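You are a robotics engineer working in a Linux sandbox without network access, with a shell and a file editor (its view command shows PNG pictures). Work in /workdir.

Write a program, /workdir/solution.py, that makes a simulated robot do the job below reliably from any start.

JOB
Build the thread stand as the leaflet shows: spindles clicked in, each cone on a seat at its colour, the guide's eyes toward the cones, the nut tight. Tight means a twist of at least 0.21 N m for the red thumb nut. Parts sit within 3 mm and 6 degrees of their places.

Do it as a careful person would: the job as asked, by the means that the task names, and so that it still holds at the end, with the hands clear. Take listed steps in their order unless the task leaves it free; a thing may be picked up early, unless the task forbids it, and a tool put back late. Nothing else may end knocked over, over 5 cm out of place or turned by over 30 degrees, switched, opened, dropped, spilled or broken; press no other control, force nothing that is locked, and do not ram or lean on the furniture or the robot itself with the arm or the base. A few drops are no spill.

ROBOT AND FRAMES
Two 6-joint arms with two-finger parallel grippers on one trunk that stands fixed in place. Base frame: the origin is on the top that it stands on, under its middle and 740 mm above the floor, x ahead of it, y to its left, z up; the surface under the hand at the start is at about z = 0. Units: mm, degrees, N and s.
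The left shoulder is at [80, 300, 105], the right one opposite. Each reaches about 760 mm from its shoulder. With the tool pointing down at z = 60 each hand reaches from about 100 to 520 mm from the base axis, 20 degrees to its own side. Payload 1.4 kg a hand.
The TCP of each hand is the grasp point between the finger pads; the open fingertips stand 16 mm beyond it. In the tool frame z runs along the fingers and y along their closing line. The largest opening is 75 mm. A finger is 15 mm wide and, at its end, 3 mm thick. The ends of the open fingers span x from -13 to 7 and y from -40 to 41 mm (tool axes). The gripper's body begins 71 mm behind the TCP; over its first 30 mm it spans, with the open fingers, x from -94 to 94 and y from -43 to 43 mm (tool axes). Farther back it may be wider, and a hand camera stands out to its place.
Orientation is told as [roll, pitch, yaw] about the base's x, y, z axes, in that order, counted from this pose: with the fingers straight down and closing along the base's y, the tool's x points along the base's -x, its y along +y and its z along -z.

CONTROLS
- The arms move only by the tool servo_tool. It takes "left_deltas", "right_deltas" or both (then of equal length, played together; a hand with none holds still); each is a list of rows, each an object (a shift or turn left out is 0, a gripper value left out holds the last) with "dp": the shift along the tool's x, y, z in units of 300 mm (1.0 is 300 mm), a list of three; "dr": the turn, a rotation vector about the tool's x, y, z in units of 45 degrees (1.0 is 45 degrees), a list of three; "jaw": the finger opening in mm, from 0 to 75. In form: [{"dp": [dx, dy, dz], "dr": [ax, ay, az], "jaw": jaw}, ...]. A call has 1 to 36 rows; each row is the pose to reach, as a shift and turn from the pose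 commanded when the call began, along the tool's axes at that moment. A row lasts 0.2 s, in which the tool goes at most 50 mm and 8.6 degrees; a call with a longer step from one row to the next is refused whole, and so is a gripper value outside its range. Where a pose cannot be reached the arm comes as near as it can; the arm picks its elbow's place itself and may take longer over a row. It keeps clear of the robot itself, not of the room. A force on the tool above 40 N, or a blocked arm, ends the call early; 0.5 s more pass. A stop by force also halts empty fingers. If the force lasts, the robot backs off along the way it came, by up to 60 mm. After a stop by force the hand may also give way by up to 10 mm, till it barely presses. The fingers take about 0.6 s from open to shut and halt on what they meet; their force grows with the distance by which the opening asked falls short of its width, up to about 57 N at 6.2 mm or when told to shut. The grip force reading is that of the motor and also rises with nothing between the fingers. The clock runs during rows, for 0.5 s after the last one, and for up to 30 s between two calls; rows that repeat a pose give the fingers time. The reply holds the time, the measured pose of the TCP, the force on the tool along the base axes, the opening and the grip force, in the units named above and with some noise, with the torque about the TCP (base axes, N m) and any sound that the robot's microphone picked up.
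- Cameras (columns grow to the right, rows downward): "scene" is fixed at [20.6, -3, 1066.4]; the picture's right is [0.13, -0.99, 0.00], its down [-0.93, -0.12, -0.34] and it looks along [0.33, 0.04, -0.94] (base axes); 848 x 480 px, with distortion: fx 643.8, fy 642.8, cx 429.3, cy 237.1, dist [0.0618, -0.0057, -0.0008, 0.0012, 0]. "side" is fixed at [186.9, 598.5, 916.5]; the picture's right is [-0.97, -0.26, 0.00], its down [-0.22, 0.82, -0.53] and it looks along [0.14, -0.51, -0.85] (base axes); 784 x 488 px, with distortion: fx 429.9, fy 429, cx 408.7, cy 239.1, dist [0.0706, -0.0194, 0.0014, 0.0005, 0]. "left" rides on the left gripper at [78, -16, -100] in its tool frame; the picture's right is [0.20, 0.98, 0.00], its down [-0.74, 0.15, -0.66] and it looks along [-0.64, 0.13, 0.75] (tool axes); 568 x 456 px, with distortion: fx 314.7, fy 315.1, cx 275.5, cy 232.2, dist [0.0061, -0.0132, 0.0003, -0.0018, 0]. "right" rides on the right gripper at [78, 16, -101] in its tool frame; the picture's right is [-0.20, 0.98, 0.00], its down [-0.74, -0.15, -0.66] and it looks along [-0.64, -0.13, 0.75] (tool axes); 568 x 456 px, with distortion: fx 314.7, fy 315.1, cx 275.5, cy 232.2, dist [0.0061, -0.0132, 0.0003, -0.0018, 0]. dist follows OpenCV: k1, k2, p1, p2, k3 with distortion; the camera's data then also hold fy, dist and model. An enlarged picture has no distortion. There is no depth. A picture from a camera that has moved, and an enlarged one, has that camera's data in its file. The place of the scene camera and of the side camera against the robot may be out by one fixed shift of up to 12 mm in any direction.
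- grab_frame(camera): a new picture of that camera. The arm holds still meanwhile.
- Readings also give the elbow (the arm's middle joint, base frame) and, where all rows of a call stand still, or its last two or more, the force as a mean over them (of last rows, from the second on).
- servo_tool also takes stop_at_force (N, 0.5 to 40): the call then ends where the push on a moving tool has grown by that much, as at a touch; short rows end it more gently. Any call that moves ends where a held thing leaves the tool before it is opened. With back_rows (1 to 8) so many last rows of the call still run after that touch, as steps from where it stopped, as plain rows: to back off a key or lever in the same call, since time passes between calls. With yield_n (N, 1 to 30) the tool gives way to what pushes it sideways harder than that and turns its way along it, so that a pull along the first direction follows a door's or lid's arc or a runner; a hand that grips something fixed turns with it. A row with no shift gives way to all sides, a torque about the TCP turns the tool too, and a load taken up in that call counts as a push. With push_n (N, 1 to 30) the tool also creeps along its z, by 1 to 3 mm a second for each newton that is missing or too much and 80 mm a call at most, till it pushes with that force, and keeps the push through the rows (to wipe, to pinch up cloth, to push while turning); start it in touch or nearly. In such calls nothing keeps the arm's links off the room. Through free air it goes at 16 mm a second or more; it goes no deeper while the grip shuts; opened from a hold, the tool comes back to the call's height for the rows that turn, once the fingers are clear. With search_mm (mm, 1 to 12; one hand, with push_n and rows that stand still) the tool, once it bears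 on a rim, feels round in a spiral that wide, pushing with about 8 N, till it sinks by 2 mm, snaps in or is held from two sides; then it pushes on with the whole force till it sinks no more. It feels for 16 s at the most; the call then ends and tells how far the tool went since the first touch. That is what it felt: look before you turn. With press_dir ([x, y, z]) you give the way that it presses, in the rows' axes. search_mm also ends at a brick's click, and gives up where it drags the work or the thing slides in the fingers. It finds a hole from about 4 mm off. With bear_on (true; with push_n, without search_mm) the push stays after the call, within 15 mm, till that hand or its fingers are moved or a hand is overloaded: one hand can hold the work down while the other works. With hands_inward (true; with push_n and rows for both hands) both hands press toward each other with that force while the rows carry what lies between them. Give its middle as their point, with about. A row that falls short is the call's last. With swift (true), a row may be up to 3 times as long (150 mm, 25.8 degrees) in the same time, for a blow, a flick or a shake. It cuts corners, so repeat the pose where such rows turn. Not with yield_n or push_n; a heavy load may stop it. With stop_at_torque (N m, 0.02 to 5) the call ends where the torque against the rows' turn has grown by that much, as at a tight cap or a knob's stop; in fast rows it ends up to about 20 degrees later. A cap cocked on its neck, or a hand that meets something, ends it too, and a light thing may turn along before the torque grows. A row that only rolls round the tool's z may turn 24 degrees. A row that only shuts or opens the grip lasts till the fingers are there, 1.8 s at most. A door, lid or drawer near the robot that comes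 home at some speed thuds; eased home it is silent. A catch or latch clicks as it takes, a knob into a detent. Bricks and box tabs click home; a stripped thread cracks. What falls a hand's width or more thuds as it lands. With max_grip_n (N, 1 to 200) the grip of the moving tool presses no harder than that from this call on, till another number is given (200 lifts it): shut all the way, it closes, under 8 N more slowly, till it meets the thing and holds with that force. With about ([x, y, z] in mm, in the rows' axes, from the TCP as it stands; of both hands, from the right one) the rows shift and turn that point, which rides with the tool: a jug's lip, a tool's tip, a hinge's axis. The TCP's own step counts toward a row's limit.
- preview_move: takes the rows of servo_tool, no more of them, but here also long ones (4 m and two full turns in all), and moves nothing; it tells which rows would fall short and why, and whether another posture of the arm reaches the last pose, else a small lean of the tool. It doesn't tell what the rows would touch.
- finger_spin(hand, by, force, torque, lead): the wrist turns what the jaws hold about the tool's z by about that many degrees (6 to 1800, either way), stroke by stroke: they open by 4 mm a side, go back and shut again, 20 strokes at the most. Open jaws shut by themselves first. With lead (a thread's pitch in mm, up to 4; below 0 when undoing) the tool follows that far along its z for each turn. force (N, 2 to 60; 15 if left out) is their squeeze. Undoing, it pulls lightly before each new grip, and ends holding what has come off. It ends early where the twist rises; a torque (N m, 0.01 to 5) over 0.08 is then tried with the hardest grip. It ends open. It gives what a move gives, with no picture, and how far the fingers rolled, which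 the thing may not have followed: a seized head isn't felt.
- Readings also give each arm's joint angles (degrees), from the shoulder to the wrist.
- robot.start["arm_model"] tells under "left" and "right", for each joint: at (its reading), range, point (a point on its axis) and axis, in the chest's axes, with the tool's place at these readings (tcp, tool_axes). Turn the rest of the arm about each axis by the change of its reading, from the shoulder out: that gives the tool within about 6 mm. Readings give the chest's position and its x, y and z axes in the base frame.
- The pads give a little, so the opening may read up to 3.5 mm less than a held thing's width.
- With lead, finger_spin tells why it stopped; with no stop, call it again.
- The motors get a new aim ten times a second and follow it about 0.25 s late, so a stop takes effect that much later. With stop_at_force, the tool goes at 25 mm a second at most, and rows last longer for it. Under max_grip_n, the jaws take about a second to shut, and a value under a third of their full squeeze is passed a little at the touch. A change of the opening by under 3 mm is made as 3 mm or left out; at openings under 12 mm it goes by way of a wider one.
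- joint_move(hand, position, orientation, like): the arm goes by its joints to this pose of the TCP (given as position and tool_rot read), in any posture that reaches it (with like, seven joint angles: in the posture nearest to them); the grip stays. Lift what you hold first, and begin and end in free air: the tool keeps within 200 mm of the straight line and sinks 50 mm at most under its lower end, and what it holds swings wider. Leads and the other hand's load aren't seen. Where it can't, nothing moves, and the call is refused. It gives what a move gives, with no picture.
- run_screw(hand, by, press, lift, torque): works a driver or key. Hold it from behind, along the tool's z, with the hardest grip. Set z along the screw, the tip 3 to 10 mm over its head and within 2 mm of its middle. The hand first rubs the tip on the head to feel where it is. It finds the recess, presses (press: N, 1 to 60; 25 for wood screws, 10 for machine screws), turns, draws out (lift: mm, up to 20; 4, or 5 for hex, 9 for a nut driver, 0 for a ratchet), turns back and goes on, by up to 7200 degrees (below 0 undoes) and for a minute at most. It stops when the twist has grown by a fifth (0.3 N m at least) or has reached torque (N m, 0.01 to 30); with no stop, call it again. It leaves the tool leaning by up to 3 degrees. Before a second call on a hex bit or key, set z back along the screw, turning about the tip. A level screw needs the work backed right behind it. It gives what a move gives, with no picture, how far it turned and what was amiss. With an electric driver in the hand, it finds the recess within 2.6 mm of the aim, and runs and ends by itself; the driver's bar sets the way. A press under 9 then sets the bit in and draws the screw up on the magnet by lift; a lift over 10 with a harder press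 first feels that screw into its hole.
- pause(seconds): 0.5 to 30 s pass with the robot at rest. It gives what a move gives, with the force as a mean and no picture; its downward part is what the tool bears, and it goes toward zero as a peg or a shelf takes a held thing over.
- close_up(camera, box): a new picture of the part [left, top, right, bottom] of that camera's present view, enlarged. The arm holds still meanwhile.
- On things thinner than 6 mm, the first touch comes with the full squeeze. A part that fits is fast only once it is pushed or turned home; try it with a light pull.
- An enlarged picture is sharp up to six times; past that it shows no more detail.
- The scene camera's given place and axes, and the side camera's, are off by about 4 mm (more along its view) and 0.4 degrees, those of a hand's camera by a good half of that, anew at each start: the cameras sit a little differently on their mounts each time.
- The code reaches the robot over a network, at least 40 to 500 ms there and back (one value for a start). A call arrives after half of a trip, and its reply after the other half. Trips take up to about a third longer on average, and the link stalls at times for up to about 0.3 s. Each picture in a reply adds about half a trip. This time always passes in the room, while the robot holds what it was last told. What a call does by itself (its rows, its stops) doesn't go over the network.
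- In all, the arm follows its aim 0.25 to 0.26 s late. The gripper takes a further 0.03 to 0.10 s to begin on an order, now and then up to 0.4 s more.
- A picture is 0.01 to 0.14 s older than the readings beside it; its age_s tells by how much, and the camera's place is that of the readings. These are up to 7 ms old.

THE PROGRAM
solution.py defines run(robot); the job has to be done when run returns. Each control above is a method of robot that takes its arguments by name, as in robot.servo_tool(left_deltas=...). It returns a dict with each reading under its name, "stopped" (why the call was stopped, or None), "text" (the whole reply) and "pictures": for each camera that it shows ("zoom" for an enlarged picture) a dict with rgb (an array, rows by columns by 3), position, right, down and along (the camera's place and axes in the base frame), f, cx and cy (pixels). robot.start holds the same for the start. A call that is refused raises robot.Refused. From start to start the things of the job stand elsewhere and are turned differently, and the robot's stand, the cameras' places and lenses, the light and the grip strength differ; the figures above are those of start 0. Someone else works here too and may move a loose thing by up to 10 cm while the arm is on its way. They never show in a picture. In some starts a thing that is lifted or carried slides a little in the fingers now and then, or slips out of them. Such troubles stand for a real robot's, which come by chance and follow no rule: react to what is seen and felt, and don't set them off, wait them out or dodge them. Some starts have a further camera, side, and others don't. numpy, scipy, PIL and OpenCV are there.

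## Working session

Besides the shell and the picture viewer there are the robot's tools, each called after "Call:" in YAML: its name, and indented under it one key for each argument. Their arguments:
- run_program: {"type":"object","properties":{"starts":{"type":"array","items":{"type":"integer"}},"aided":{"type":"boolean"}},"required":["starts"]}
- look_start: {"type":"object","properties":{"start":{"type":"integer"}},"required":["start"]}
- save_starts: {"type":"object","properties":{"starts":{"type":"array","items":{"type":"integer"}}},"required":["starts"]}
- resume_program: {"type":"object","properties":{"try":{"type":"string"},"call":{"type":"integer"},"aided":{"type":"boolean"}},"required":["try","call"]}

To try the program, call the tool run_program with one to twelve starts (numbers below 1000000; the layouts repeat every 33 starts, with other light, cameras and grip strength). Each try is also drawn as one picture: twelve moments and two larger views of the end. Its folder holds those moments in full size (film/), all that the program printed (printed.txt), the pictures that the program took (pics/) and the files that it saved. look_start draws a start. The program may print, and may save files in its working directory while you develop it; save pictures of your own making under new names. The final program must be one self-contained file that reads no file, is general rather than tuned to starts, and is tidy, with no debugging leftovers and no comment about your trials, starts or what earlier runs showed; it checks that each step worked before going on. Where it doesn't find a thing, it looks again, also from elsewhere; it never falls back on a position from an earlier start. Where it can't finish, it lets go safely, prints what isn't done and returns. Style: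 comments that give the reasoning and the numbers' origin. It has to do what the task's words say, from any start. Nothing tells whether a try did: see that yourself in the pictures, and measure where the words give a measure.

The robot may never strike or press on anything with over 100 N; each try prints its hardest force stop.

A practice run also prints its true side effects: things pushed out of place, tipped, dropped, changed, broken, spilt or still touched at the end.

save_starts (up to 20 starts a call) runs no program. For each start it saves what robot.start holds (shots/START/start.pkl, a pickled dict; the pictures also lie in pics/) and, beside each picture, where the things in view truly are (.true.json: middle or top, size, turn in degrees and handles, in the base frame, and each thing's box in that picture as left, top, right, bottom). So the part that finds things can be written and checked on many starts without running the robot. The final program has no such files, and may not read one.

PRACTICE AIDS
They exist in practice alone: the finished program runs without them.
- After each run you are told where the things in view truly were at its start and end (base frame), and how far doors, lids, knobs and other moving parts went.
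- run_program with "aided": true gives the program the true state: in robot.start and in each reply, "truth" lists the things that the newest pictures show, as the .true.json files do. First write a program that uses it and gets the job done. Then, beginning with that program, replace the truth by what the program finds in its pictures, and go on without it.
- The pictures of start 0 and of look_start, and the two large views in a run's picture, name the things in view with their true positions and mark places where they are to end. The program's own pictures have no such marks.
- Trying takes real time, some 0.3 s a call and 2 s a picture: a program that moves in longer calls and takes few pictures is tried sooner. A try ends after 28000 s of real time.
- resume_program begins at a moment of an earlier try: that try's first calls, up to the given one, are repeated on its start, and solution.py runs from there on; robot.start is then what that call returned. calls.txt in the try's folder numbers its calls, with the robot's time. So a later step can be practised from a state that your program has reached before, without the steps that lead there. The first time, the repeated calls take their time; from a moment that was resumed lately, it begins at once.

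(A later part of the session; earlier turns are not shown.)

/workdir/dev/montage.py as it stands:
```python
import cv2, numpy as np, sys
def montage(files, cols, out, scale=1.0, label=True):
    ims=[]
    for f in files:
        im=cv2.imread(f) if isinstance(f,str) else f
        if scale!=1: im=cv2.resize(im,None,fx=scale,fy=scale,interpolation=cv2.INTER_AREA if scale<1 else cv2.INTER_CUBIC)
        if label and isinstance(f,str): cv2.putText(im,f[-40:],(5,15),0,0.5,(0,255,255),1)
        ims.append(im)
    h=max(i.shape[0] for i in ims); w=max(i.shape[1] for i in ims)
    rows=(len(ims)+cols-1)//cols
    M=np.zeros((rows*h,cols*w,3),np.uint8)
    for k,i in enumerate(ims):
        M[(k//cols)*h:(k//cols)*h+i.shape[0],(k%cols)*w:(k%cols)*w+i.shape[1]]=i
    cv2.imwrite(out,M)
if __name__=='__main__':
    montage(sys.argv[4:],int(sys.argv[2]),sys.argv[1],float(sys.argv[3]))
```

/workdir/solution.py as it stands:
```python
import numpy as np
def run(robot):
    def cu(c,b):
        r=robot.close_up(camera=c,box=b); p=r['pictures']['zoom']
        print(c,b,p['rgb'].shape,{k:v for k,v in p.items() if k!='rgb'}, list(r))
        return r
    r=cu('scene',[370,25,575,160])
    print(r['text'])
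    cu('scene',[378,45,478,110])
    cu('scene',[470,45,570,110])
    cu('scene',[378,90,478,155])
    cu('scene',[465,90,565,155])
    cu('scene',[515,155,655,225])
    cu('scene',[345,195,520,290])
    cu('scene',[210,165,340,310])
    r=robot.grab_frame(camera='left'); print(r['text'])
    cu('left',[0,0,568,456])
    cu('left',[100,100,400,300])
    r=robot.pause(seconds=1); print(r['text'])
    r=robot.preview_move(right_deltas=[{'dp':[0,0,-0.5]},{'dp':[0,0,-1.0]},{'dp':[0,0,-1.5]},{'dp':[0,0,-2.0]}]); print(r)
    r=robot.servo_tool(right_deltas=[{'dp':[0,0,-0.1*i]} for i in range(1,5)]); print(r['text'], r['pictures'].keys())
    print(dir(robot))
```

```bash
cd /workdir; ls runs/004_start11/pics; cat runs/004_start11/calls.txt; head -c 3000 runs/004_start11/printed.txt; cd runs/004_start11/pics; python3 ../../../dev/montage.py /workdir/dev/m1.png 2 1 00[2345]_*.png
```

```text
000_left.json
000_left.png
000_right.json
000_right.png
000_scene.json
000_scene.png
000_side.json
000_side.png
001_zoom.json
001_zoom.png
002_zoom.json
002_zoom.png
003_zoom.json
003_zoom.png
004_zoom.json
004_zoom.png
005_zoom.json
005_zoom.png
006_zoom.json
006_zoom.png
007_zoom.json
007_zoom.png
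008_zoom.json
008_zoom.png
009_left.json
009_left.png
010_zoom.json
010_zoom.png
011_zoom.json
011_zoom.png
1 0.1 s close_up
2 0.3 s close_up
3 0.6 s close_up
4 0.8 s close_up
5 1.1 s close_up
6 1.3 s close_up
7 1.6 s close_up
8 1.8 s close_up
9 2.0 s grab_frame
10 2.3 s close_up
11 2.5 s close_up
12 4.2 s pause
13 4.4 s preview_move
14 5.5 s servo_tool
scene [370, 25, 575, 160] (482, 848, 3) {'position': array([-154.7, -175.8, 1419.9]), 'right': array([ 0.0278, -0.9996,  0.    ]), 'down': array([-0.9358, -0.026 , -0.3517]), 'along': array([ 0.3515,  0.0098, -0.9361]), 'f': 2315.7, 'cx': 269.8, 'cy': 758.1, 'age_s': 0.118} ['stopped', 'text', '3.60 times; it has an f, cx and cy of its own', 'pictures']
3.60 times; it has an f, cx and cy of its own
scene [378, 45, 478, 110] (482, 848, 3) {'position': array([-154.7, -175.8, 1419.9]), 'right': array([ 0.0278, -0.9996,  0.    ]), 'down': array([-0.9358, -0.026 , -0.3517]), 'along': array([ 0.3515,  0.0098, -0.9361]), 'f': 4821.5, 'cx': 433.9, 'cy': 1431.9, 'age_s': 0.124} ['stopped', 'text', '7.49 times; it has an f, cx and cy of its own', 'pictures']
scene [470, 45, 570, 110] (482, 848, 3) {'position': array([-154.7, -175.8, 1419.9]), 'right': array([ 0.0278, -0.9996,  0.    ]), 'down': array([-0.9358, -0.026 , -0.3517]), 'along': array([ 0.3515,  0.0098, -0.9361]), 'f': 4797.2, 'cx': -247.4, 'cy': 1424.2, 'age_s': 0.118} ['stopped', 'text', '7.45 times; it has an f, cx and cy of its own', 'pictures']
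scene [378, 90, 478, 155] (482, 848, 3) {'position': array([-154.7, -175.8, 1419.9]), 'right': array([ 0.0278, -0.9996,  0.    ]), 'down': array([-0.9358, -0.026 , -0.3517]), 'along': array([ 0.3515,  0.0098, -0.9361]), 'f': 4791.2, 'cx': 433.9, 'cy': 1092.3, 'age_s': 0.127} ['stopped', 'text', '7.44 times; it has an f, cx and cy of its own', 'pictures']
scene [465, 90, 565, 155] (482, 848, 3) {'position': array([-154.7, -175.8, 1419.9]), 'right': array([ 0.0278, -0.9996,  0.    ]), 'down': array([-0.9358, -0.026 , -0.3517]), 'along': array([ 0.3515,  0.0098, -0.9361]), 'f': 4779.2, 'cx': -209.3, 'cy': 1089.0, 'age_s': 0.134} ['stopped', 'text', '7.42 times; it has an f, cx and cy of its own', 'pictures']
scene [515, 155, 655, 225] (482, 848, 3) {'position': array([-154.7, -175.8, 1419.9]), 'right': array([ 0.0278, -0.9996,  0.    ]), 'down': array([-0.9358, -0.026 , -0.3517]), 'along': array([ 0.3515,  0.0098, -0.9361]), 'f': 3948.7, 'cx': -524.2, 'cy': 528.8, 'age_s': 0.127} ['stopped', 'text', '6.13 times; it has an f, cx and cy of its own', 'pictures']
scene [345, 195, 520, 290] (482, 848, 3) {'position': array([-154.7, -175.8, 1419.9]), 'right': array([ 0.0278, -0.9996,  0.    ]), 'down': array([-0.9358, -0.026 , -0.3517]), 'along': array([ 0.3515,  0.0098, -0.9361]), 'f': 3123.1, 'cx': 408.6, 'cy': 214.6, 'age_s': 0.134} ['stopped', 'text', '4.85 times; it has an f, cx and cy of its own', 'pictures']
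scene [210, 165, 340, 310] (482, 848, 3) {'position': array([-154.7, -175.8, 1419.9]), 'right': array([ 0.0278, -0.9996,  0.    ]), 'down': array([-0.9358, -0.026 , -0.3517]), 'along': array([ 0.3515,  0.0098, -0.9361]), 'f': 2139.3, 'cx': 934.3, 'cy': 239.4, 'age_s': 0.12} ['stopped', 'text', '3.32 times; it has an f, cx and cy of its own', 'pictures']
taken
left [0, 0, 568, 456] (453, 568, 3) {'position': array([318.9, 279.8, 232.5]), 'right': arr
```

View /workdir/dev/m1.png

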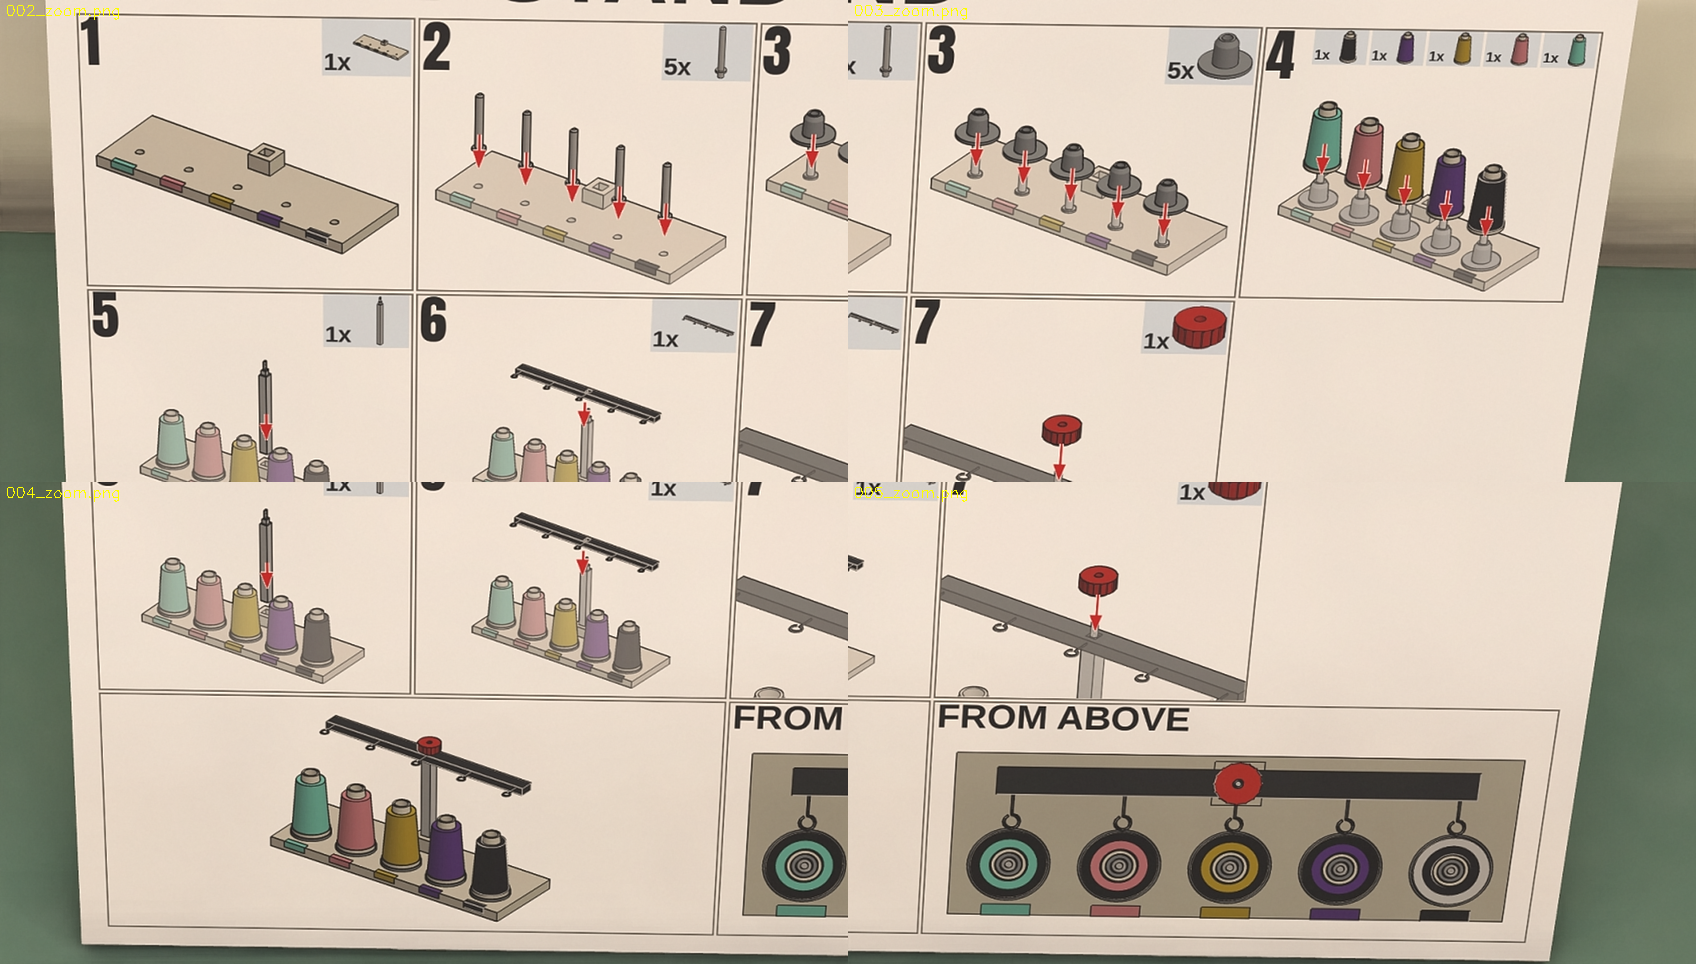

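```bash
cd /workdir/runs/004_start11/pics; python3 ../../../dev/montage.py /workdir/dev/m1.png 2 1 00[6789]_*.png 01*.png; cat 010_zoom.json 011_zoom.json 009_left.json; cat /workdir/shots/11/pics/000_left.true.json | head -c 1500
```

```text
{"position": [318.9, 279.8, 232.5], "right": [-0.2037, 0.979, -0.0051], "down": [0.7452, 0.1584, 0.6478], "along": [0.635, 0.1282, -0.7618], "f": 306.0, "cx": 274.3, "cy": 231.0, "age_s": 0.135}{"position": [318.9, 279.8, 232.5], "right": [-0.2037, 0.979, -0.0051], "down": [0.7452, 0.1584, 0.6478], "along": [0.635, 0.1282, -0.7618], "f": 596.3, "cx": 331.4, "cy": 287.5, "age_s": 0.108}{"position": [318.9, 279.8, 232.5], "right": [-0.2037, 0.979, -0.0051], "down": [0.7452, 0.1584, 0.6478], "along": [0.635, 0.1282, -0.7618], "f": 314.7, "cx": 275.5, "cy": 232.2, "fy": 315.1, "dist": [0.0061, -0.0132, 0.0003, -0.0018, 0], "model": "radial", "age_s": 0.108}{"time_s": 0.0, "things": [{"name": "thread stand base", "centre": [370.0, -170.0, 20.0], "size": [364.0, 120.0, 40.0], "yaw": 101.0, "tilt": 0, "foot_top_z": [0.0, 40.0]}, {"name": "grey cone seat", "centre": [308.0, -429.0, 17.0], "size": [54.0, 51.0, 34.0], "yaw": 117.0, "tilt": 0, "foot_top_z": [0.0, 34.0]}, {"name": "teal thread cone", "centre": [86.0, 169.0, 50.0], "size": [51.0, 48.0, 100.0], "yaw": 60.0, "tilt": 0, "foot_top_z": [0.0, 100.0]}, {"name": "grey cone seat", "centre": [196.0, -539.0, 17.0], "size": [54.0, 51.0, 34.0], "yaw": 117.0, "tilt": 0, "foot_top_z": [0.0, 34.0]}, {"name": "pink thread cone", "centre": [381.0, 94.0, 50.0], "size": [51.0, 48.0, 100.0], "yaw": 157.0, "tilt": 0, "foot_top_z": [0.0, 100.0], "box": [-24, -6, 21, 66]}, {"name": "grey cone seat", "centre": [297.0, -679.0, 17.0], "size": [54.0, 51.0, 34.0], "yaw": 87.0, "tilt": 0, "foot_top_z": [0.0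, 34.0]}, {"name": "yellow thread cone", "centre": [206.0, -13.0, 50.0], "size": [51.0, 48.0, 100.0], "yaw": -21.0, "tilt": 0, "foot_top_z": [0.0, 100.0]}, {"name": "grey cone seat", "centre": [411.0, -469.0, 17.0], "size": [54.0, 51.0, 34.0], "yaw": -147.0, "tilt": 0, "foot_top_z": [0.0, 34.0]}, {"name": "purple thread cone", "centre": [296.0, 116.0, 50.0], "size": [51.0, 48.0, 100.0], "yaw": 114.0, "tilt": 0, "foot_top_z": [0.0, 100.0]}, {"name": "grey cone seat", "centre": [324.0, -527.0, 17.0], "size": [54.0, 51.0, 34.0], "yaw": 109.0, "tilt": 0, "foot_top_z": [0.0, 34.0]}, {"name": "black thr
```

View /workdir/dev/m1.png

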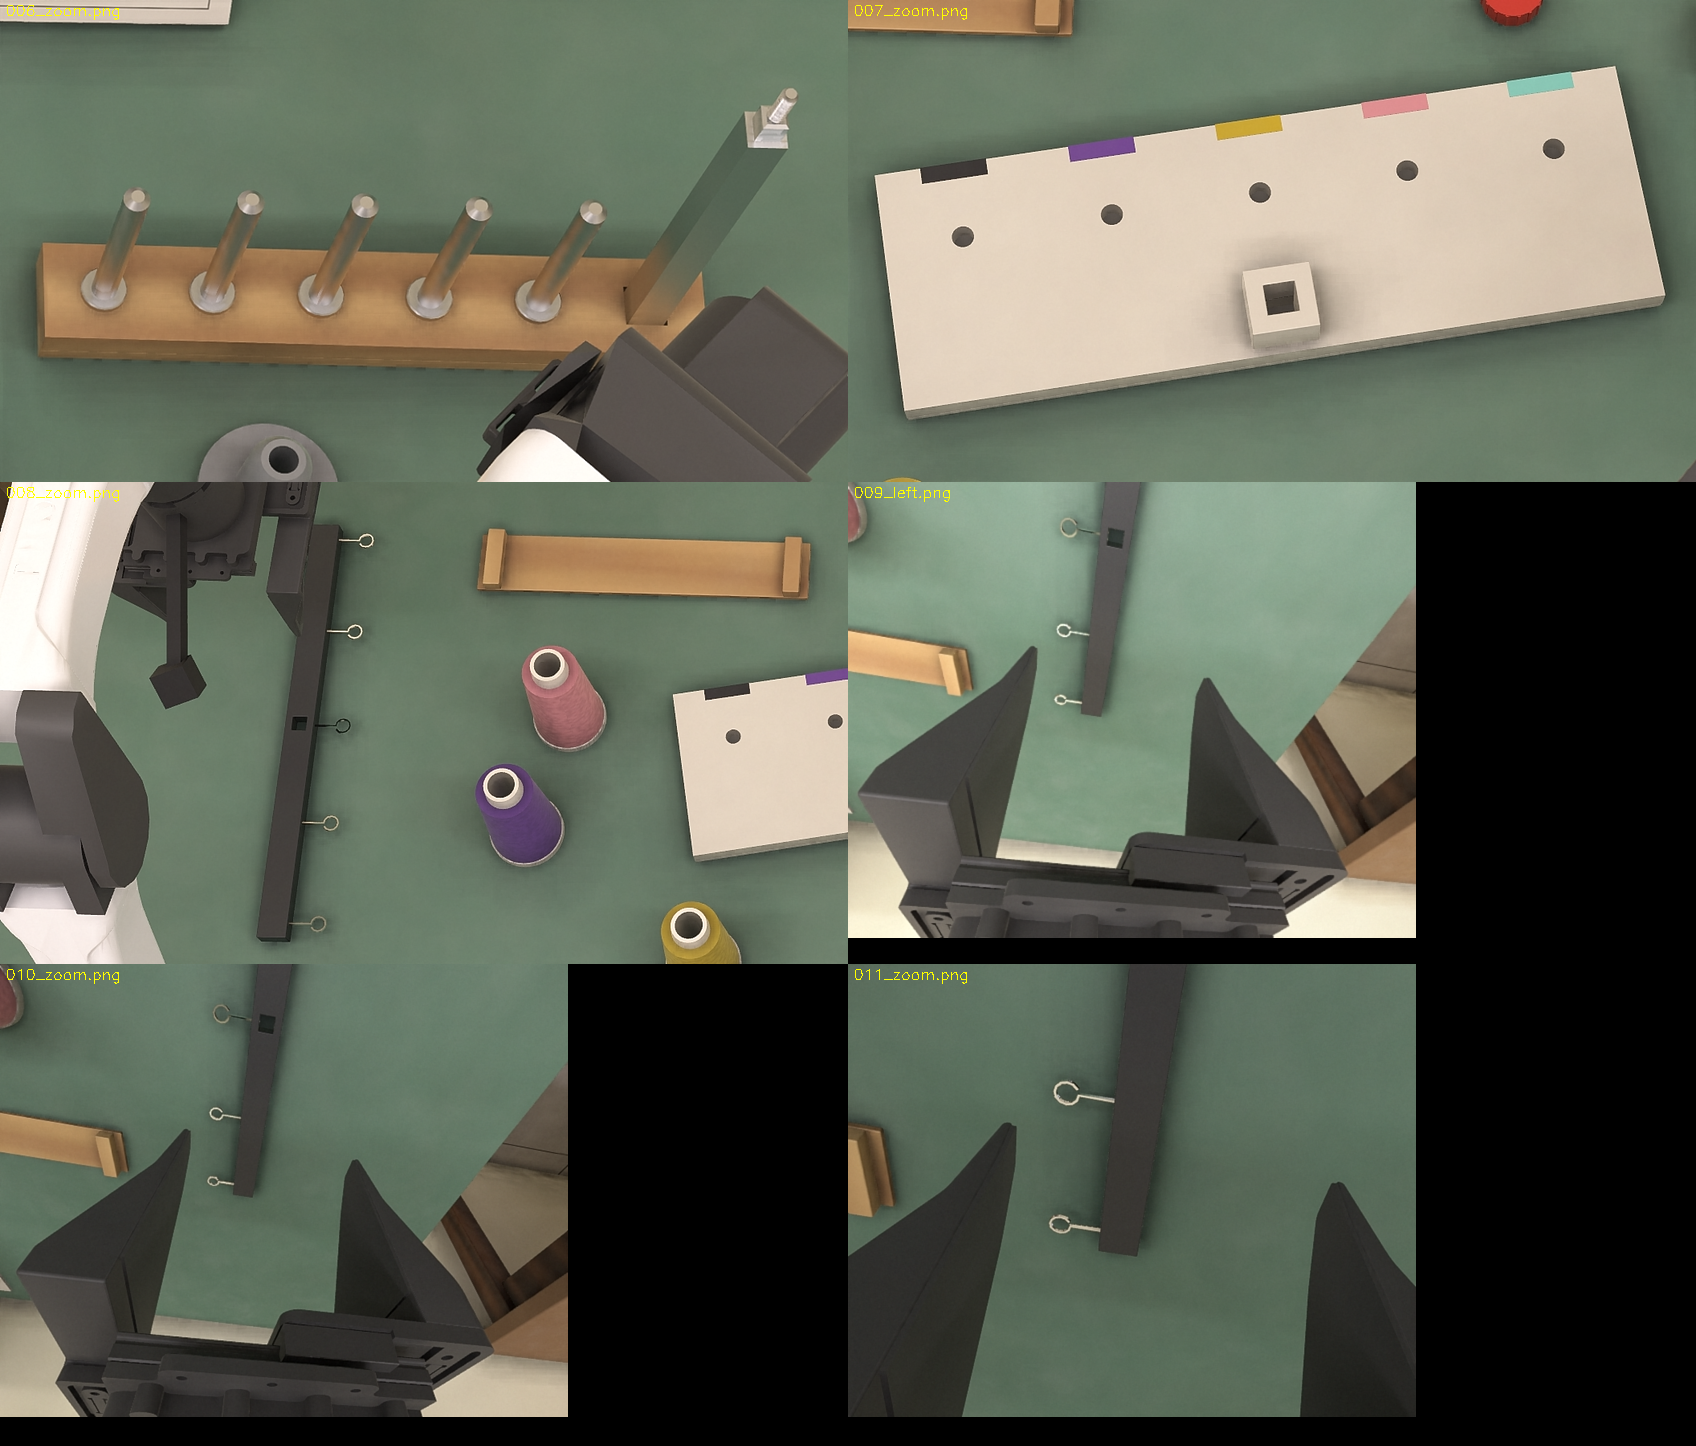

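View /workdir/runs/004_start11/film.png

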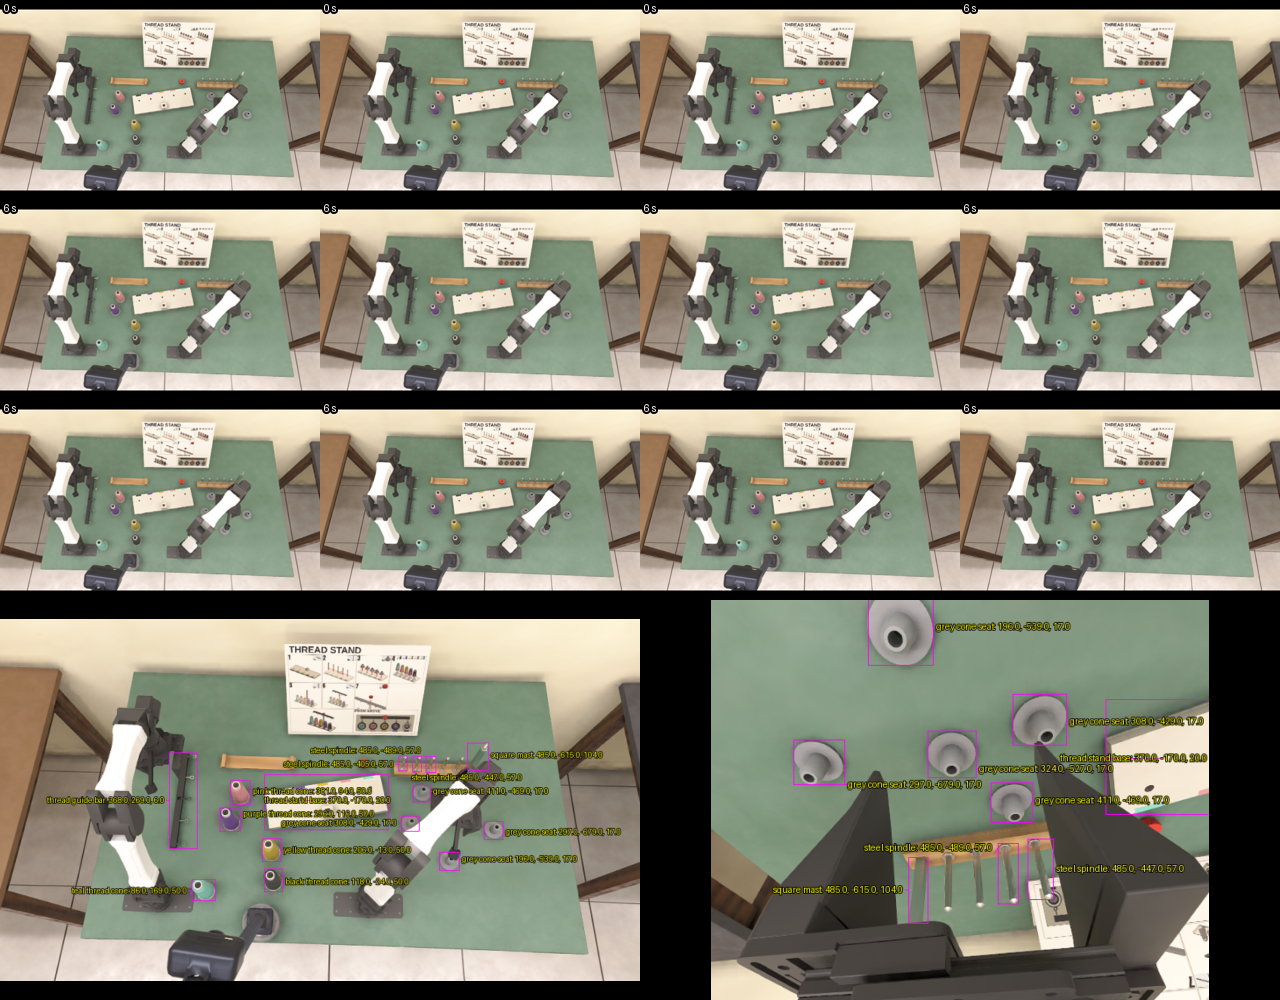

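```bash
cd /workdir; python3 - <<'E'
import pickle,glob,numpy as np
from scipy.spatial.transform import Rotation as Ro
from scipy.optimize import least_squares
D=[]
for f in sorted(glob.glob('shots/*/start.pkl')):
    d=pickle.load(open(f,'rb'))
    for h in ('left','right'):
        m=d['arm_model'][h]
        D.append((h,np.array(m['at']),np.array(m['point']),np.array(m['axis']),np.array(m['tcp']),np.array(m['tool_axes']),np.array(d[h+'_position']),d[h+'_tool_rot'],d['pictures'][h]))
# bring everything to the zero pose
out={'left':[],'right':[]}
for h,at,pt,ax,tcp,ta,pos,rot,pic in D:
    zero=np.array([0,0,0,90,90,90,0.])
    P=np.vstack([pt,tcp,pos-[0,0,105]]); A=np.vstack([ax,ta])
    for j in range(7):
        if j==2: continue
        R=Ro.from_rotvec(A[j]/np.linalg.norm(A[j])*np.radians(zero[j]-at[j])).as_matrix()
        P[j+1:]=(P[j+1:]-P[j])@R.T+P[j]; A[j+1:]=A[j+1:]@R.T
    T=ta.T
    out[h].append((P,A,T.T@(pic['position']-pos),np.array([T.T@pic[k] for k in('right','down','along')])))
np.set_printoptions(precision=4,suppress=True,linewidth=150)
for h in out:
    for k in range(4):
        a=np.array([o[k] for o in out[h]]); print(h,k); print(np.hstack([np.atleast_2d(a.mean(0)),np.atleast_2d(a.std(0))]))
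for f in sorted(glob.glob('shots/*/start.pkl'))[:40]:
    d=pickle.load(open(f,'rb')); p=d['pictures']
    print(f.split('/')[1],d['left_position'],d['right_position'],d['right_tool_rot'],p['side']['position'],p['side']['f'],p['side']['rgb'].shape[:2],p['left']['f'],p['left']['cx'],p['left']['dist'][:2],p['scene']['dist'][:2],p['side']['dist'][:2])
E
```

```text
left 0
[[ 60.     300.     -40.9      0.       0.       0.    ]
 [ 80.001  299.9667  -0.       0.       0.0148   0.    ]
 [ 80.001  299.9667  -0.       0.       0.0148   0.    ]
 [ 79.9846 299.9798 264.0378   0.0297   0.0241   0.0263]
 [324.9854 299.966  324.037    0.0334   0.0295   0.0318]
 [364.476  299.9903 250.0355   0.0343   0.0328   0.0312]
 [324.9879 299.999  214.7362   0.03     0.0379   0.0335]
 [280.9797 300.      83.7267   0.0307   0.0312   0.0366]
 [281.0033 299.9761  83.7479   0.1135   0.0807   0.1035]]
left 1
[[ 0.      0.     -1.      0.      0.      0.    ]
 [ 0.      1.      0.      0.0001  0.      0.    ]
 [ 0.      0.      0.      0.      0.      0.    ]
 [ 0.      1.      0.      0.0001  0.      0.    ]
 [ 0.      1.     -0.      0.0001  0.      0.    ]
 [ 1.     -0.     -0.      0.      0.0001  0.0001]
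 [ 0.      0.      1.      0.0001  0.0001  0.    ]
 [-1.      0.      0.      0.      0.0001  0.0001]
 [-0.      1.     -0.      0.0001  0.      0.0001]
 [-0.     -0.     -1.      0.0001  0.0001  0.    ]]
left 2
[[  78.2485  -16.2367 -100.2833    0.3574    0.3482    0.1717]]
left 3
[[ 0.2031  0.9792  0.0002  0.0008  0.0002  0.001 ]
 [-0.7384  0.1533 -0.6567  0.0006  0.0009  0.0006]
 [-0.6431  0.1332  0.7541  0.0007  0.001   0.0005]]
right 0
[[  60.     -300.      -40.9       0.        0.        0.    ]
 [  80.0026 -299.9678   -0.        0.0246    0.0307    0.    ]
 [  80.0026 -299.9678   -0.        0.0246    0.0307    0.    ]
 [  79.9897 -299.973   264.0312    0.0349    0.0247    0.0288]
 [ 324.9964 -299.9835  324.0332    0.0353    0.036     0.0357]
 [ 364.4968 -300.003   250.029     0.0359    0.0299    0.0347]
 [ 324.9921 -300.0009  214.7286    0.0348    0.0323    0.036 ]
 [ 280.9843 -300.0026   83.7275    0.0346    0.0269    0.0272]
 [ 280.9871 -300.0158   83.7171    0.1067    0.0997    0.1237]]
right 1
[[ 0.      0.      1.      0.      0.      0.    ]
 [-0.      1.      0.      0.0001  0.      0.    ]
 [ 0.      0.      0.      0.      0.      0.    ]
 [-0.      1.      0.      0.0001  0.      0.    ]
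 [-0.      1.      0.      0.0001  0.      0.    ]
 [-1.     -0.     -0.      0.      0.0001  0.0001]
 [-0.      0.     -1.      0.0001  0.0001  0.    ]
 [-1.      0.      0.      0.      0.0001  0.0001]
 [ 0.      1.      0.      0.0001  0.      0.0001]
 [-0.      0.     -1.      0.0001  0.0001  0.    ]]
right 2
[[  78.2261   16.2424 -100.6357    0.5402    0.648     0.1581]]
right 3
[[-0.2028  0.9792  0.0001  0.0008  0.0002  0.0009]
 [-0.7385 -0.1528 -0.6568  0.0006  0.0009  0.0007]
 [-0.6431 -0.1333  0.7541  0.0007  0.0009  0.0006]]
0 [396.4, 295.2, 130.3] [302.5, -420.6, 124.1] [-0.1, 0.1, -0.2] [186.9 598.5 916.5] 429.9 (488, 784) 314.7 275.5 [ 0.0061 -0.0132] [ 0.0618 -0.0057] [ 0.0706 -0.0194]
1 [397.8, 294.7, 121.2] [398.5, -295.9, 124.2] [0.4, 0.6, 0.0] [-420.4  741.4 1598.8] 659.1 (488, 784) 314.7 275.5 [ 0.0061 -0.0132] [ 0.0618 -0.0057] [ 0.0706 -0.0194]
10 [396.8, 295.6, 122.8] [387.3, -221.4, 124.2] [0.2, 0.9, 0.1] [-186.  -132.2 1398.1] 659.1 (488, 784) 314.7 275.5 [ 0.0061 -0.0132] [ 0.0618 -0.0057] [ 0.0706 -0.0194]
11 [396.5, 295.5, 131.7] [234.7, -501.3, 127.6] [-0.4, 0.4, -0.2] [   22.  -1005.3  1197.9] 569.2 (488, 784) 314.7 275.5 [ 0.0061 -0.0132] [ 0.0618 -0.0057] [ 0.0706 -0.0194]
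12 [395.9, 295.6, 123.5] [185.7, -530.8, 125.9] [-0.4, 0.5, -0.1] [ -225.5 -1150.1  1492.7] 659.1 (488, 784) 314.7 275.5 [ 0.0061 -0.0132] [ 0.0618 -0.0057] [ 0.0706 -0.0194]
13 [397.8, 295.3, 125.6] [263.0, -475.1, 123.1] [0.0, 0.2, -0.1] [ 118.2 -792.6  895.3] 408.8 (488, 784) 314.7 275.5 [ 0.0061 -0.0132] [ 0.0618 -0.0057] [ 0.0706 -0.0194]
14 [395.0, 295.3, 121.5] [224.7, -507.8, 124.1] [-0.2, 0.3, -0.1] [   16.9 -1114.1  1069.2] 591.5 (488, 784) 314.7 275.5 [ 0.0061 -0.0132] [ 0.0618 -0.0057] [ 0.0706 -0.0194]
15 [398.4, 295.4, 113.5] [267.6, -466.9, 124.6] [0.0, 0.7, 0.0] [ 650.8 -908.3  674.1] 457.2 (488, 784) 314.7 275.5 [ 0.0061 -0.0132] [ 0.0618 -0.0057] [ 0.0706 -0.0194]
16 [396.5, 295.5, 121.8] [272.0, -466.2, 124.3] [-0.2, 0.1, -0.2] [-466.1  831.2 1410.5] 659.1 (488, 784) 314.7 275.5 [ 0.0061 -0.0132] [ 0.0618 -0.0057] [ 0.0706 -0.0194]
17 [397.1, 295.6, 126.2] [218.7, -510.0, 123.5] [0.0, 0.7, 0.0] [ -755.6 -1552.3  1564. ] 659.1 (488, 784) 314.7 275.5 [ 0.0061 -0.0132] [ 0.0618 -0.0057] [ 0.0706 -0.0194]
18 [396.5, 295.5, 127.1] [396.4, -295.9, 129.1] [0.3, 0.9, -0.2] [-343.   750.6  974.7] 659.1 (488, 784) 314.7 275.5 [ 0.0061 -0.0132] [ 0.0618 -0.0057] [ 0.0706 -0.0194]
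19 [393.1, 295.5, 122.4] [263.6, -471.7, 123.7] [0.2, 0.5, 0.1] [  158.6 -1094.7  1584.1] 659.1 (488, 784) 314.7 275.5 [ 0.0061 -0.0132] [ 0.0618 -0.0057] [ 0.0706 -0.0194]
2 [396.1, 296.0, 120.6] [274.8, -462.6, 123.1] [-0.2, 0.2, -0.1] [-275.   824.9  929.8] 659.1 (488, 784) 314.7 275.5 [ 0.0061 -0.0132] [ 0.0618 -0.0057] [ 0.0706 -0.0194]
20 [394.5, 296.0, 121.3] [241.7, -494.6, 123.5] [-0.1, 0.2, -0.1] [ 574.8 -805.1  836.3] 427.7 (488, 784) 314.7 275.5 [ 0.0061 -0.0132] [ 0.0618 -0.0057] [ 0.0706 -0.0194]
21 [397.4, 296.1, 131.5] [293.0, -441.1, 127.2] [-0.5, -0.4, -0.2] [-484.3 1079.8 1187. ] 659.1 (488, 784) 314.7 275.5 [ 0.0061 -0.0132] [ 0.0618 -0.0057] [ 0.0706 -0.0194]
22 [396.2, 295.5, 114.7] [192.7, -525.1, 133.6] [-0.1, 0.6, 0.5] [-295.2  772.1 1448.1] 659.1 (488, 784) 314.7 275.5 [ 0.0061 -0.0132] [ 0.0618 -0.0057] [ 0.0706 -0.0194]
23 [396.1, 295.3, 120.8] [276.7, -457.4, 123.6] [-0.2, 0.6, 0.0] [  299.5 -1005.5  1018.1] 616.1 (488, 784) 314.7 275.5 [ 0.0061 -0.0132] [ 0.0618 -0.0057] [ 0.0706 -0.0194]
24 [396.2, 295.4, 121.1] [195.2, -527.0, 123.6] [-0.6, 0.4, -0.1] [ 696.4 -959.7  657.2] 588.6 (488, 784) 314.7 275.5 [ 0.0061 -0.0132] [ 0.0618 -0.0057] [ 0.0706 -0.0194]
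25 [392.6, 295.6, 121.8] [291.3, -439.1, 123.3] [-0.2, 0.3, -0.2] [ -42.8  920.3 1057.2] 659.1 (488, 784) 314.7 275.5 [ 0.0061 -0.0132] [ 0.0618 -0.0057] [ 0.0706 -0.0194]
26 [396.0, 295.5, 120.6] [397.8, -295.1, 124.1] [0.6, 0.7, -0.1] [ -16.5  889.7 1146.4] 659.1 (488, 784) 314.7 275.5 [ 0.0061 -0.0132] [ 0.0618 -0.0057] [ 0.0706 -0.0194]
27 [398.3, 295.1, 120.3] [397.4, -295.1, 124.0] [0.5, 0.8, 0.0] [-50.2 580.6 830.5] 492.0 (488, 784) 314.7 275.5 [ 0.0061 -0.0132] [ 0.0618 -0.0057] [ 0.0706 -0.0194]
28 [397.8, 295.8, 119.0] [201.0, -521.3, 124.0] [-0.2, 0.5, 0.1] [131.2 334.8 942.6] 445.5 (488, 784) 314.7 275.5 [ 0.0061 -0.0132] [ 0.0618 -0.0057] [ 0.0706 -0.0194]
29 [397.1, 295.5, 127.4] [384.0, -221.6, 125.9] [0.1, 1.6, 0.0] [-103.9  960.   458.8] 644.6 (488, 784) 314.7 275.5 [ 0.0061 -0.0132] [ 0.0618 -0.0057] [ 0.0706 -0.0194]
3 [393.0, 295.5, 122.4] [183.1, -532.8, 123.9] [-0.6, 0.3, -0.2] [  56.7 -705.   964.4] 421.0 (488, 784) 314.7 275.5 [ 0.0061 -0.0132] [ 0.0618 -0.0057] [ 0.0706 -0.0194]
30 [398.3, 295.2, 120.4] [389.0, -220.7, 124.3] [0.4, 0.7, 0.0] [   4.4 1002.6  376.8] 659.1 (488, 784) 314.7 275.5 [ 0.0061 -0.0132] [ 0.0618 -0.0057] [ 0.0706 -0.0194]
31 [397.1, 295.7, 130.6] [268.4, -467.8, 123.7] [0.1, 0.3, 0.0] [-230.5  521.3  768.5] 639.6 (488, 784) 314.7 275.5 [ 0.0061 -0.0132] [ 0.0618 -0.0057] [ 0.0706 -0.0194]
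32 [397.7, 295.1, 122.8] [396.7, -296.1, 125.7] [0.2, 0.8, 0.0] [ -407.7 -1167.8  1202.3] 659.1 (488, 784) 314.7 275.5 [ 0.0061 -0.0132] [ 0.0618 -0.0057] [ 0.0706 -0.0194]
33 [396.6, 295.3, 129.8] [302.7, -420.6, 123.9] [-0.1, 0.1, -0.2] [700.4 574.3 850.1] 571.9 (488, 784) 314.7 275.5 [ 0.0061 -0.0132] [ 0.0618 -0.0057] [ 0.0706 -0.0194]
34 [397.9, 294.7, 121.1] [398.8, -295.7, 124.4] [0.4, 0.6, 0.0] [ 684.5 -677.6  783.4] 509.8 (488, 784) 314.7 275.5 [ 0.0061 -0.0132] [ 0.0618 -0.0057] [ 0.0706 -0.0194]
35 [396.0, 296.0, 120.9] [274.5, -462.8, 123.2] [-0.2, 0.2, -0.1] [-364.3  749.1  932.7] 659.1 (488, 784) 314.7 275.5 [ 0.0061 -0.0132] [ 0.0618 -0.0057] [ 0.0706 -0.0194]
36 [393.6, 295.6, 122.7] [183.1, -532.6, 124.0] [-0.6, 0.3, -0.2] [-117.1 -830.2 1256.7] 608.6 (488, 784) 314.7 275.5 [ 0.0061 -0.0132] [ 0.0618 -0.0057] [ 0.0706 -0.0194]
37 [397.7, 295.9, 121.5] [265.3, -473.6, 124.0] [-0.4, 0.2, -0.2] [110.4 510.1 879.2] 441.5 (488, 784) 314.7 275.5 [ 0.0061 -0.0132] [ 0.0618 -0.0057] [ 0.0706 -0.0194]
39 [398.2, 295.8, 114.4] [269.7, -467.8, 123.8] [-0.2, 0.3, -0.1] [  384.5 -1164.3  1486.6] 659.1 (488, 784) 314.7 275.5 [ 0.0061 -0.0132] [ 0.0618 -0.0057] [ 0.0706 -0.0194]
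4 [397.5, 295.9, 121.3] [265.3, -473.4, 123.6] [-0.3, 0.2, -0.2] [-176.4  514.5  700. ] 552.3 (488, 784) 314.7 275.5 [ 0.0061 -0.0132] [ 0.0618 -0.0057] [ 0.0706 -0.0194]
6 [398.6, 295.7, 114.6] [269.8, -467.6, 123.4] [-0.2, 0.3, -0.1] [-103.   818.4 1001.6] 659.1 (488, 784) 314.7 275.5 [ 0.0061 -0.0132] [ 0.0618 -0.0057] [ 0.0706 -0.0194]
7 [396.3, 295.1, 129.5] [228.9, -503.5, 125.0] [0.0, 0.4, -0.1] [-244.2  465.9  644.1] 642.4 (488, 784) 314.7 275.5 [ 0.0061 -0.0132] [ 0.0618 -0.0057] [ 0.0706 -0.0194]
8 [396.9, 295.7, 127.3] [233.7, -501.5, 123.7] [0.0, 0.0, 0.0] [ -192.  -1045.4  1551. ] 659.1 (488, 784) 314.7 275.5 [ 0.0061 -0.0132] [ 0.0618 -0.0057] [ 0.0706 -0.0194]
9 [397.4, 294.8, 129.3] [204.1, -520.4, 127.4] [0.0, 0.2, -0.5] [-71.6 310.7 908.6] 461.3 (488, 784) 314.7 275.5 [ 0.0061 -0.0132] [ 0.0618 -0.0057] [ 0.0706 -0.0194]
```

```bash
cd /workdir
cat > dev/lib0.py <<'E'
import numpy as np, pickle, time
from scipy.spatial.transform import Rotation as Ro
D=np.radians
def Rx(a): c,s=np.cos(a),np.sin(a); return np.array([[1,0,0],[0,c,-s],[0,s,c]])
def Ry(a): c,s=np.cos(a),np.sin(a); return np.array([[c,0,s],[0,1,0],[-s,0,c]])
def Rz(a): c,s=np.cos(a),np.sin(a); return np.array([[c,-s,0],[s,c,0],[0,0,1]])
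R0=np.diag([-1.,1,-1])
SIDE={'left':-1,'right':1}
LO=D([-148,-88,2,-88,-88,-118]); HI=D([148,118,175,88,88,118])
def canon(h,j):
    s=SIDE[h]; return D([s*j[0],j[1],j[3],j[4],s*(j[5]-90),s*j[6]])
def fk(h,q):
    A=Rz(q[0]); p=q[1]+q[2]+q[3]-np.pi
    W=np.array([60,-300.*SIDE[h],105])+A@(np.array([20.,0,0])+Ry(q[1])@[0,0,264]+Ry(q[1]+q[2]-np.pi/2)@[245,0,60]+Ry(p)@[0,0,-74])
    R=A@Ry(p)@Rx(-q[4])@Rz(-q[5])@R0
    return W+R@[44,0,166.3],R
def ik(h,P,R):
    W=P-R@[44,0,166.3]-[60,-300.*SIDE[h],105]
    a=np.arctan2(W[1],W[0]); M=Rz(-a)@R@R0
    p=np.arctan2(M[0,2],M[2,2]); a6=np.arcsin(np.clip(M[1,2],-1,1)); a7=-np.arctan2(M[1,0],M[1,1])
    r=np.hypot(W[0],W[1])-20+74*np.sin(p); z=W[2]+74*np.cos(p)
    L=np.hypot(245,60); c=(r*r+z*z-264**2-L*L)/(2*264*L)
    if abs(c)>1: return None
    e=np.arccos(c); q2=np.arctan2(r,z)-np.arctan2(L*np.sin(e),264+L*c); q4=e+np.arctan2(60,245)
    return np.array([a,q2,q4,p+np.pi-q2-q4,a6,a7])
def feasible(h,P,R,m=D(4)):
    q=ik(h,P,R); return q is not None and (q>LO+m).all() and (q<HI-m).all()
def rot_of(rpy): return Ro.from_euler('xyz',rpy,degrees=True).as_matrix()@R0
def rpy_of(R): return Ro.from_matrix(R@R0).as_euler('xyz',degrees=True)
def tool(az,tilt,roll=0): return Rz(D(az))@Ry(-D(tilt))@R0@Rz(D(roll))
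class Rob:
    def __init__(s,robot):
        s.r=robot; s.log=[]; s.last=robot.start; s.cmd={}; s.npic=0
        for h in SIDE: s.cmd[h]=s.meas(h)
    def meas(s,h): return np.array(s.last[h+'_position']),rot_of(s.last[h+'_tool_rot'])
    def q(s,h): return canon(h,s.last[h+'_joint angles'])
    def call(s,name,tag=None,**k):
        t=time.time(); r=getattr(s.r,name)(**k)
        if 'left_position' in r: s.last=r
        s.log.append(dict(name=name,args=k,tag=tag,reply=r,cmd=dict(s.cmd),last={a:b for a,b in s.last.items() if a!='pictures'},dt=time.time()-t))
        return r
    def save(s): pickle.dump(s.log,open('log.pkl','wb'))
    def jm(s,h,P,R):
        s.cmd[h]=(np.array(P,float),R)
        return s.call('joint_move',hand=h,position=[float(v) for v in P],orientation=[float(v) for v in rpy_of(R)])
    def path(s,h,poses,jaw=None,tag=None,**k):
        for i in range(0,len(poses),36):
            P0,R0_=s.cmd[h]; rows=[]
            for P,R in poses[i:i+36]:
                row={'dp':(R0_.T@(P-P0)/300).tolist(),'dr':(Ro.from_matrix(R0_.T@R).as_rotvec()/D(45)).tolist()}
                if jaw is not None: row['jaw']=jaw
                rows.append(row)
            s.cmd[h]=(np.array(P,float),R)
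            r=s.call('servo_tool',tag=tag,**{h+'_deltas':rows},**k)
            if r['stopped']: print('STOP',r['stopped']); break
        return r
    def line(s,h,P,R=None,step=30,hold=0,**k):
        P0,Ra=s.cmd[h]; R=Ra if R is None else R; P=np.array(P,float)
        w=Ro.from_matrix(Ra.T@R).as_rotvec(); n=int(max(1,np.ceil(np.linalg.norm(P-P0)/step),np.ceil(np.linalg.norm(w)/D(7))))
        ps=[(P0+(P-P0)*t,Ra@Ro.from_rotvec(w*t).as_matrix()) for t in np.arange(1,n+1)/n]
        return s.path(h,ps+[ps[-1]]*hold,**k)
    def joint(s,h,P,R,hold=0,**k):
        qa=ik(h,*s.cmd[h]); qb=ik(h,np.array(P,float),R); n=1
        while True:
            ps=[fk(h,qa+(qb-qa)*t) for t in np.arange(0,n+1)/n]
            if all(np.linalg.norm(a[0]-b[0])<40 and Ro.from_matrix(a[1].T@b[1]).magnitude()<D(8) for a,b in zip(ps,ps[1:])): break
            n+=1
        return s.path(h,ps[1:]+[ps[-1]]*hold,**k)
    def grab(s,c,tag=None): return s.call('grab_frame',tag=tag,camera=c)['pictures'][c]
    def zoom(s,c,box,tag=None): return s.call('close_up',tag=tag,camera=c,box=[int(v) for v in box])['pictures']['zoom']
def project(p,P):
    d=np.asarray(P,float)-p['position']; z=d@p['along']; x=d@p['right']/z; y=d@p['down']/z
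    k1,k2,p1,p2,k3=p.get('dist',[0]*5)
    r2=x*x+y*y; g=1+k1*r2+k2*r2*r2+k3*r2**3
    xd=x*g+2*p1*x*y+p2*(r2+2*x*x); yd=y*g+p1*(r2+2*y*y)+2*p2*x*y
    return np.stack([p['cx']+p['f']*xd,p['cy']+p.get('fy',p['f'])*yd],-1)
E
cat > dev/e1.py <<'E'
def run(robot):
    b=Rob(robot); rng=np.random.default_rng(1)
    base=[t for t in robot.start['truth']['things'] if 'base' in t['name']][0] if isinstance(robot.start['truth'],dict) else [t for t in robot.start['truth'] if 'base' in t['name']][0]
    C=np.array(base['centre']); print(base)
    park={}
    for h in SIDE:
        P,R=b.meas(h); az=np.degrees(b.q(h)[0])
        b.jm(h,P+[0,0,25],R)
        b.line(h,P+[0,0,130],tool(0,30))
        a=-SIDE[h]*35; park[h]=(np.array([60+330*np.cos(D(a)),-300*SIDE[h]+330*np.sin(D(a)),300]),tool(a,35))
        b.joint(h,*park[h])
    b.grab('scene'); b.grab('side')
    for h in ('right','left'):
        J=np.array([60,-300*SIDE[h]]); az0=np.degrees(np.arctan2(*(C[:2]-J)[::-1])); n=0
        while n<22:
            az=az0+rng.uniform(-35,35); R=tool(az,rng.uniform(0,45),rng.uniform(-80,80) if n%2 else rng.uniform(-20,20))
            cam=R@[78,16*SIDE[h],-100]; look=R@[-0.64,-0.13*SIDE[h],0.75]; up=-R@[-0.74,-.15*SIDE[h],-0.66]
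            d=look+up*0.42; d/=np.linalg.norm(d)
            P=C+[rng.uniform(-30,30),rng.uniform(-60,60),0]-d*rng.uniform(220,380)-cam
            if P[2]<135 or (P+cam)[2]<160 or P[0]>480 or not feasible(h,P,R): continue
            if n==0: b.joint(h,P+[0,0,0],R)
            b.joint(h,P,R,hold=2,tag='pose'); b.grab(h,tag='cal'); n+=1
            if n in(3,6,9): b.zoom(h,[140,20,420,240],tag='z')
        b.joint(h,*park[h])
    b.save()
E
cat dev/lib0.py dev/e1.py > solution.py
```

```text
(no output)
```

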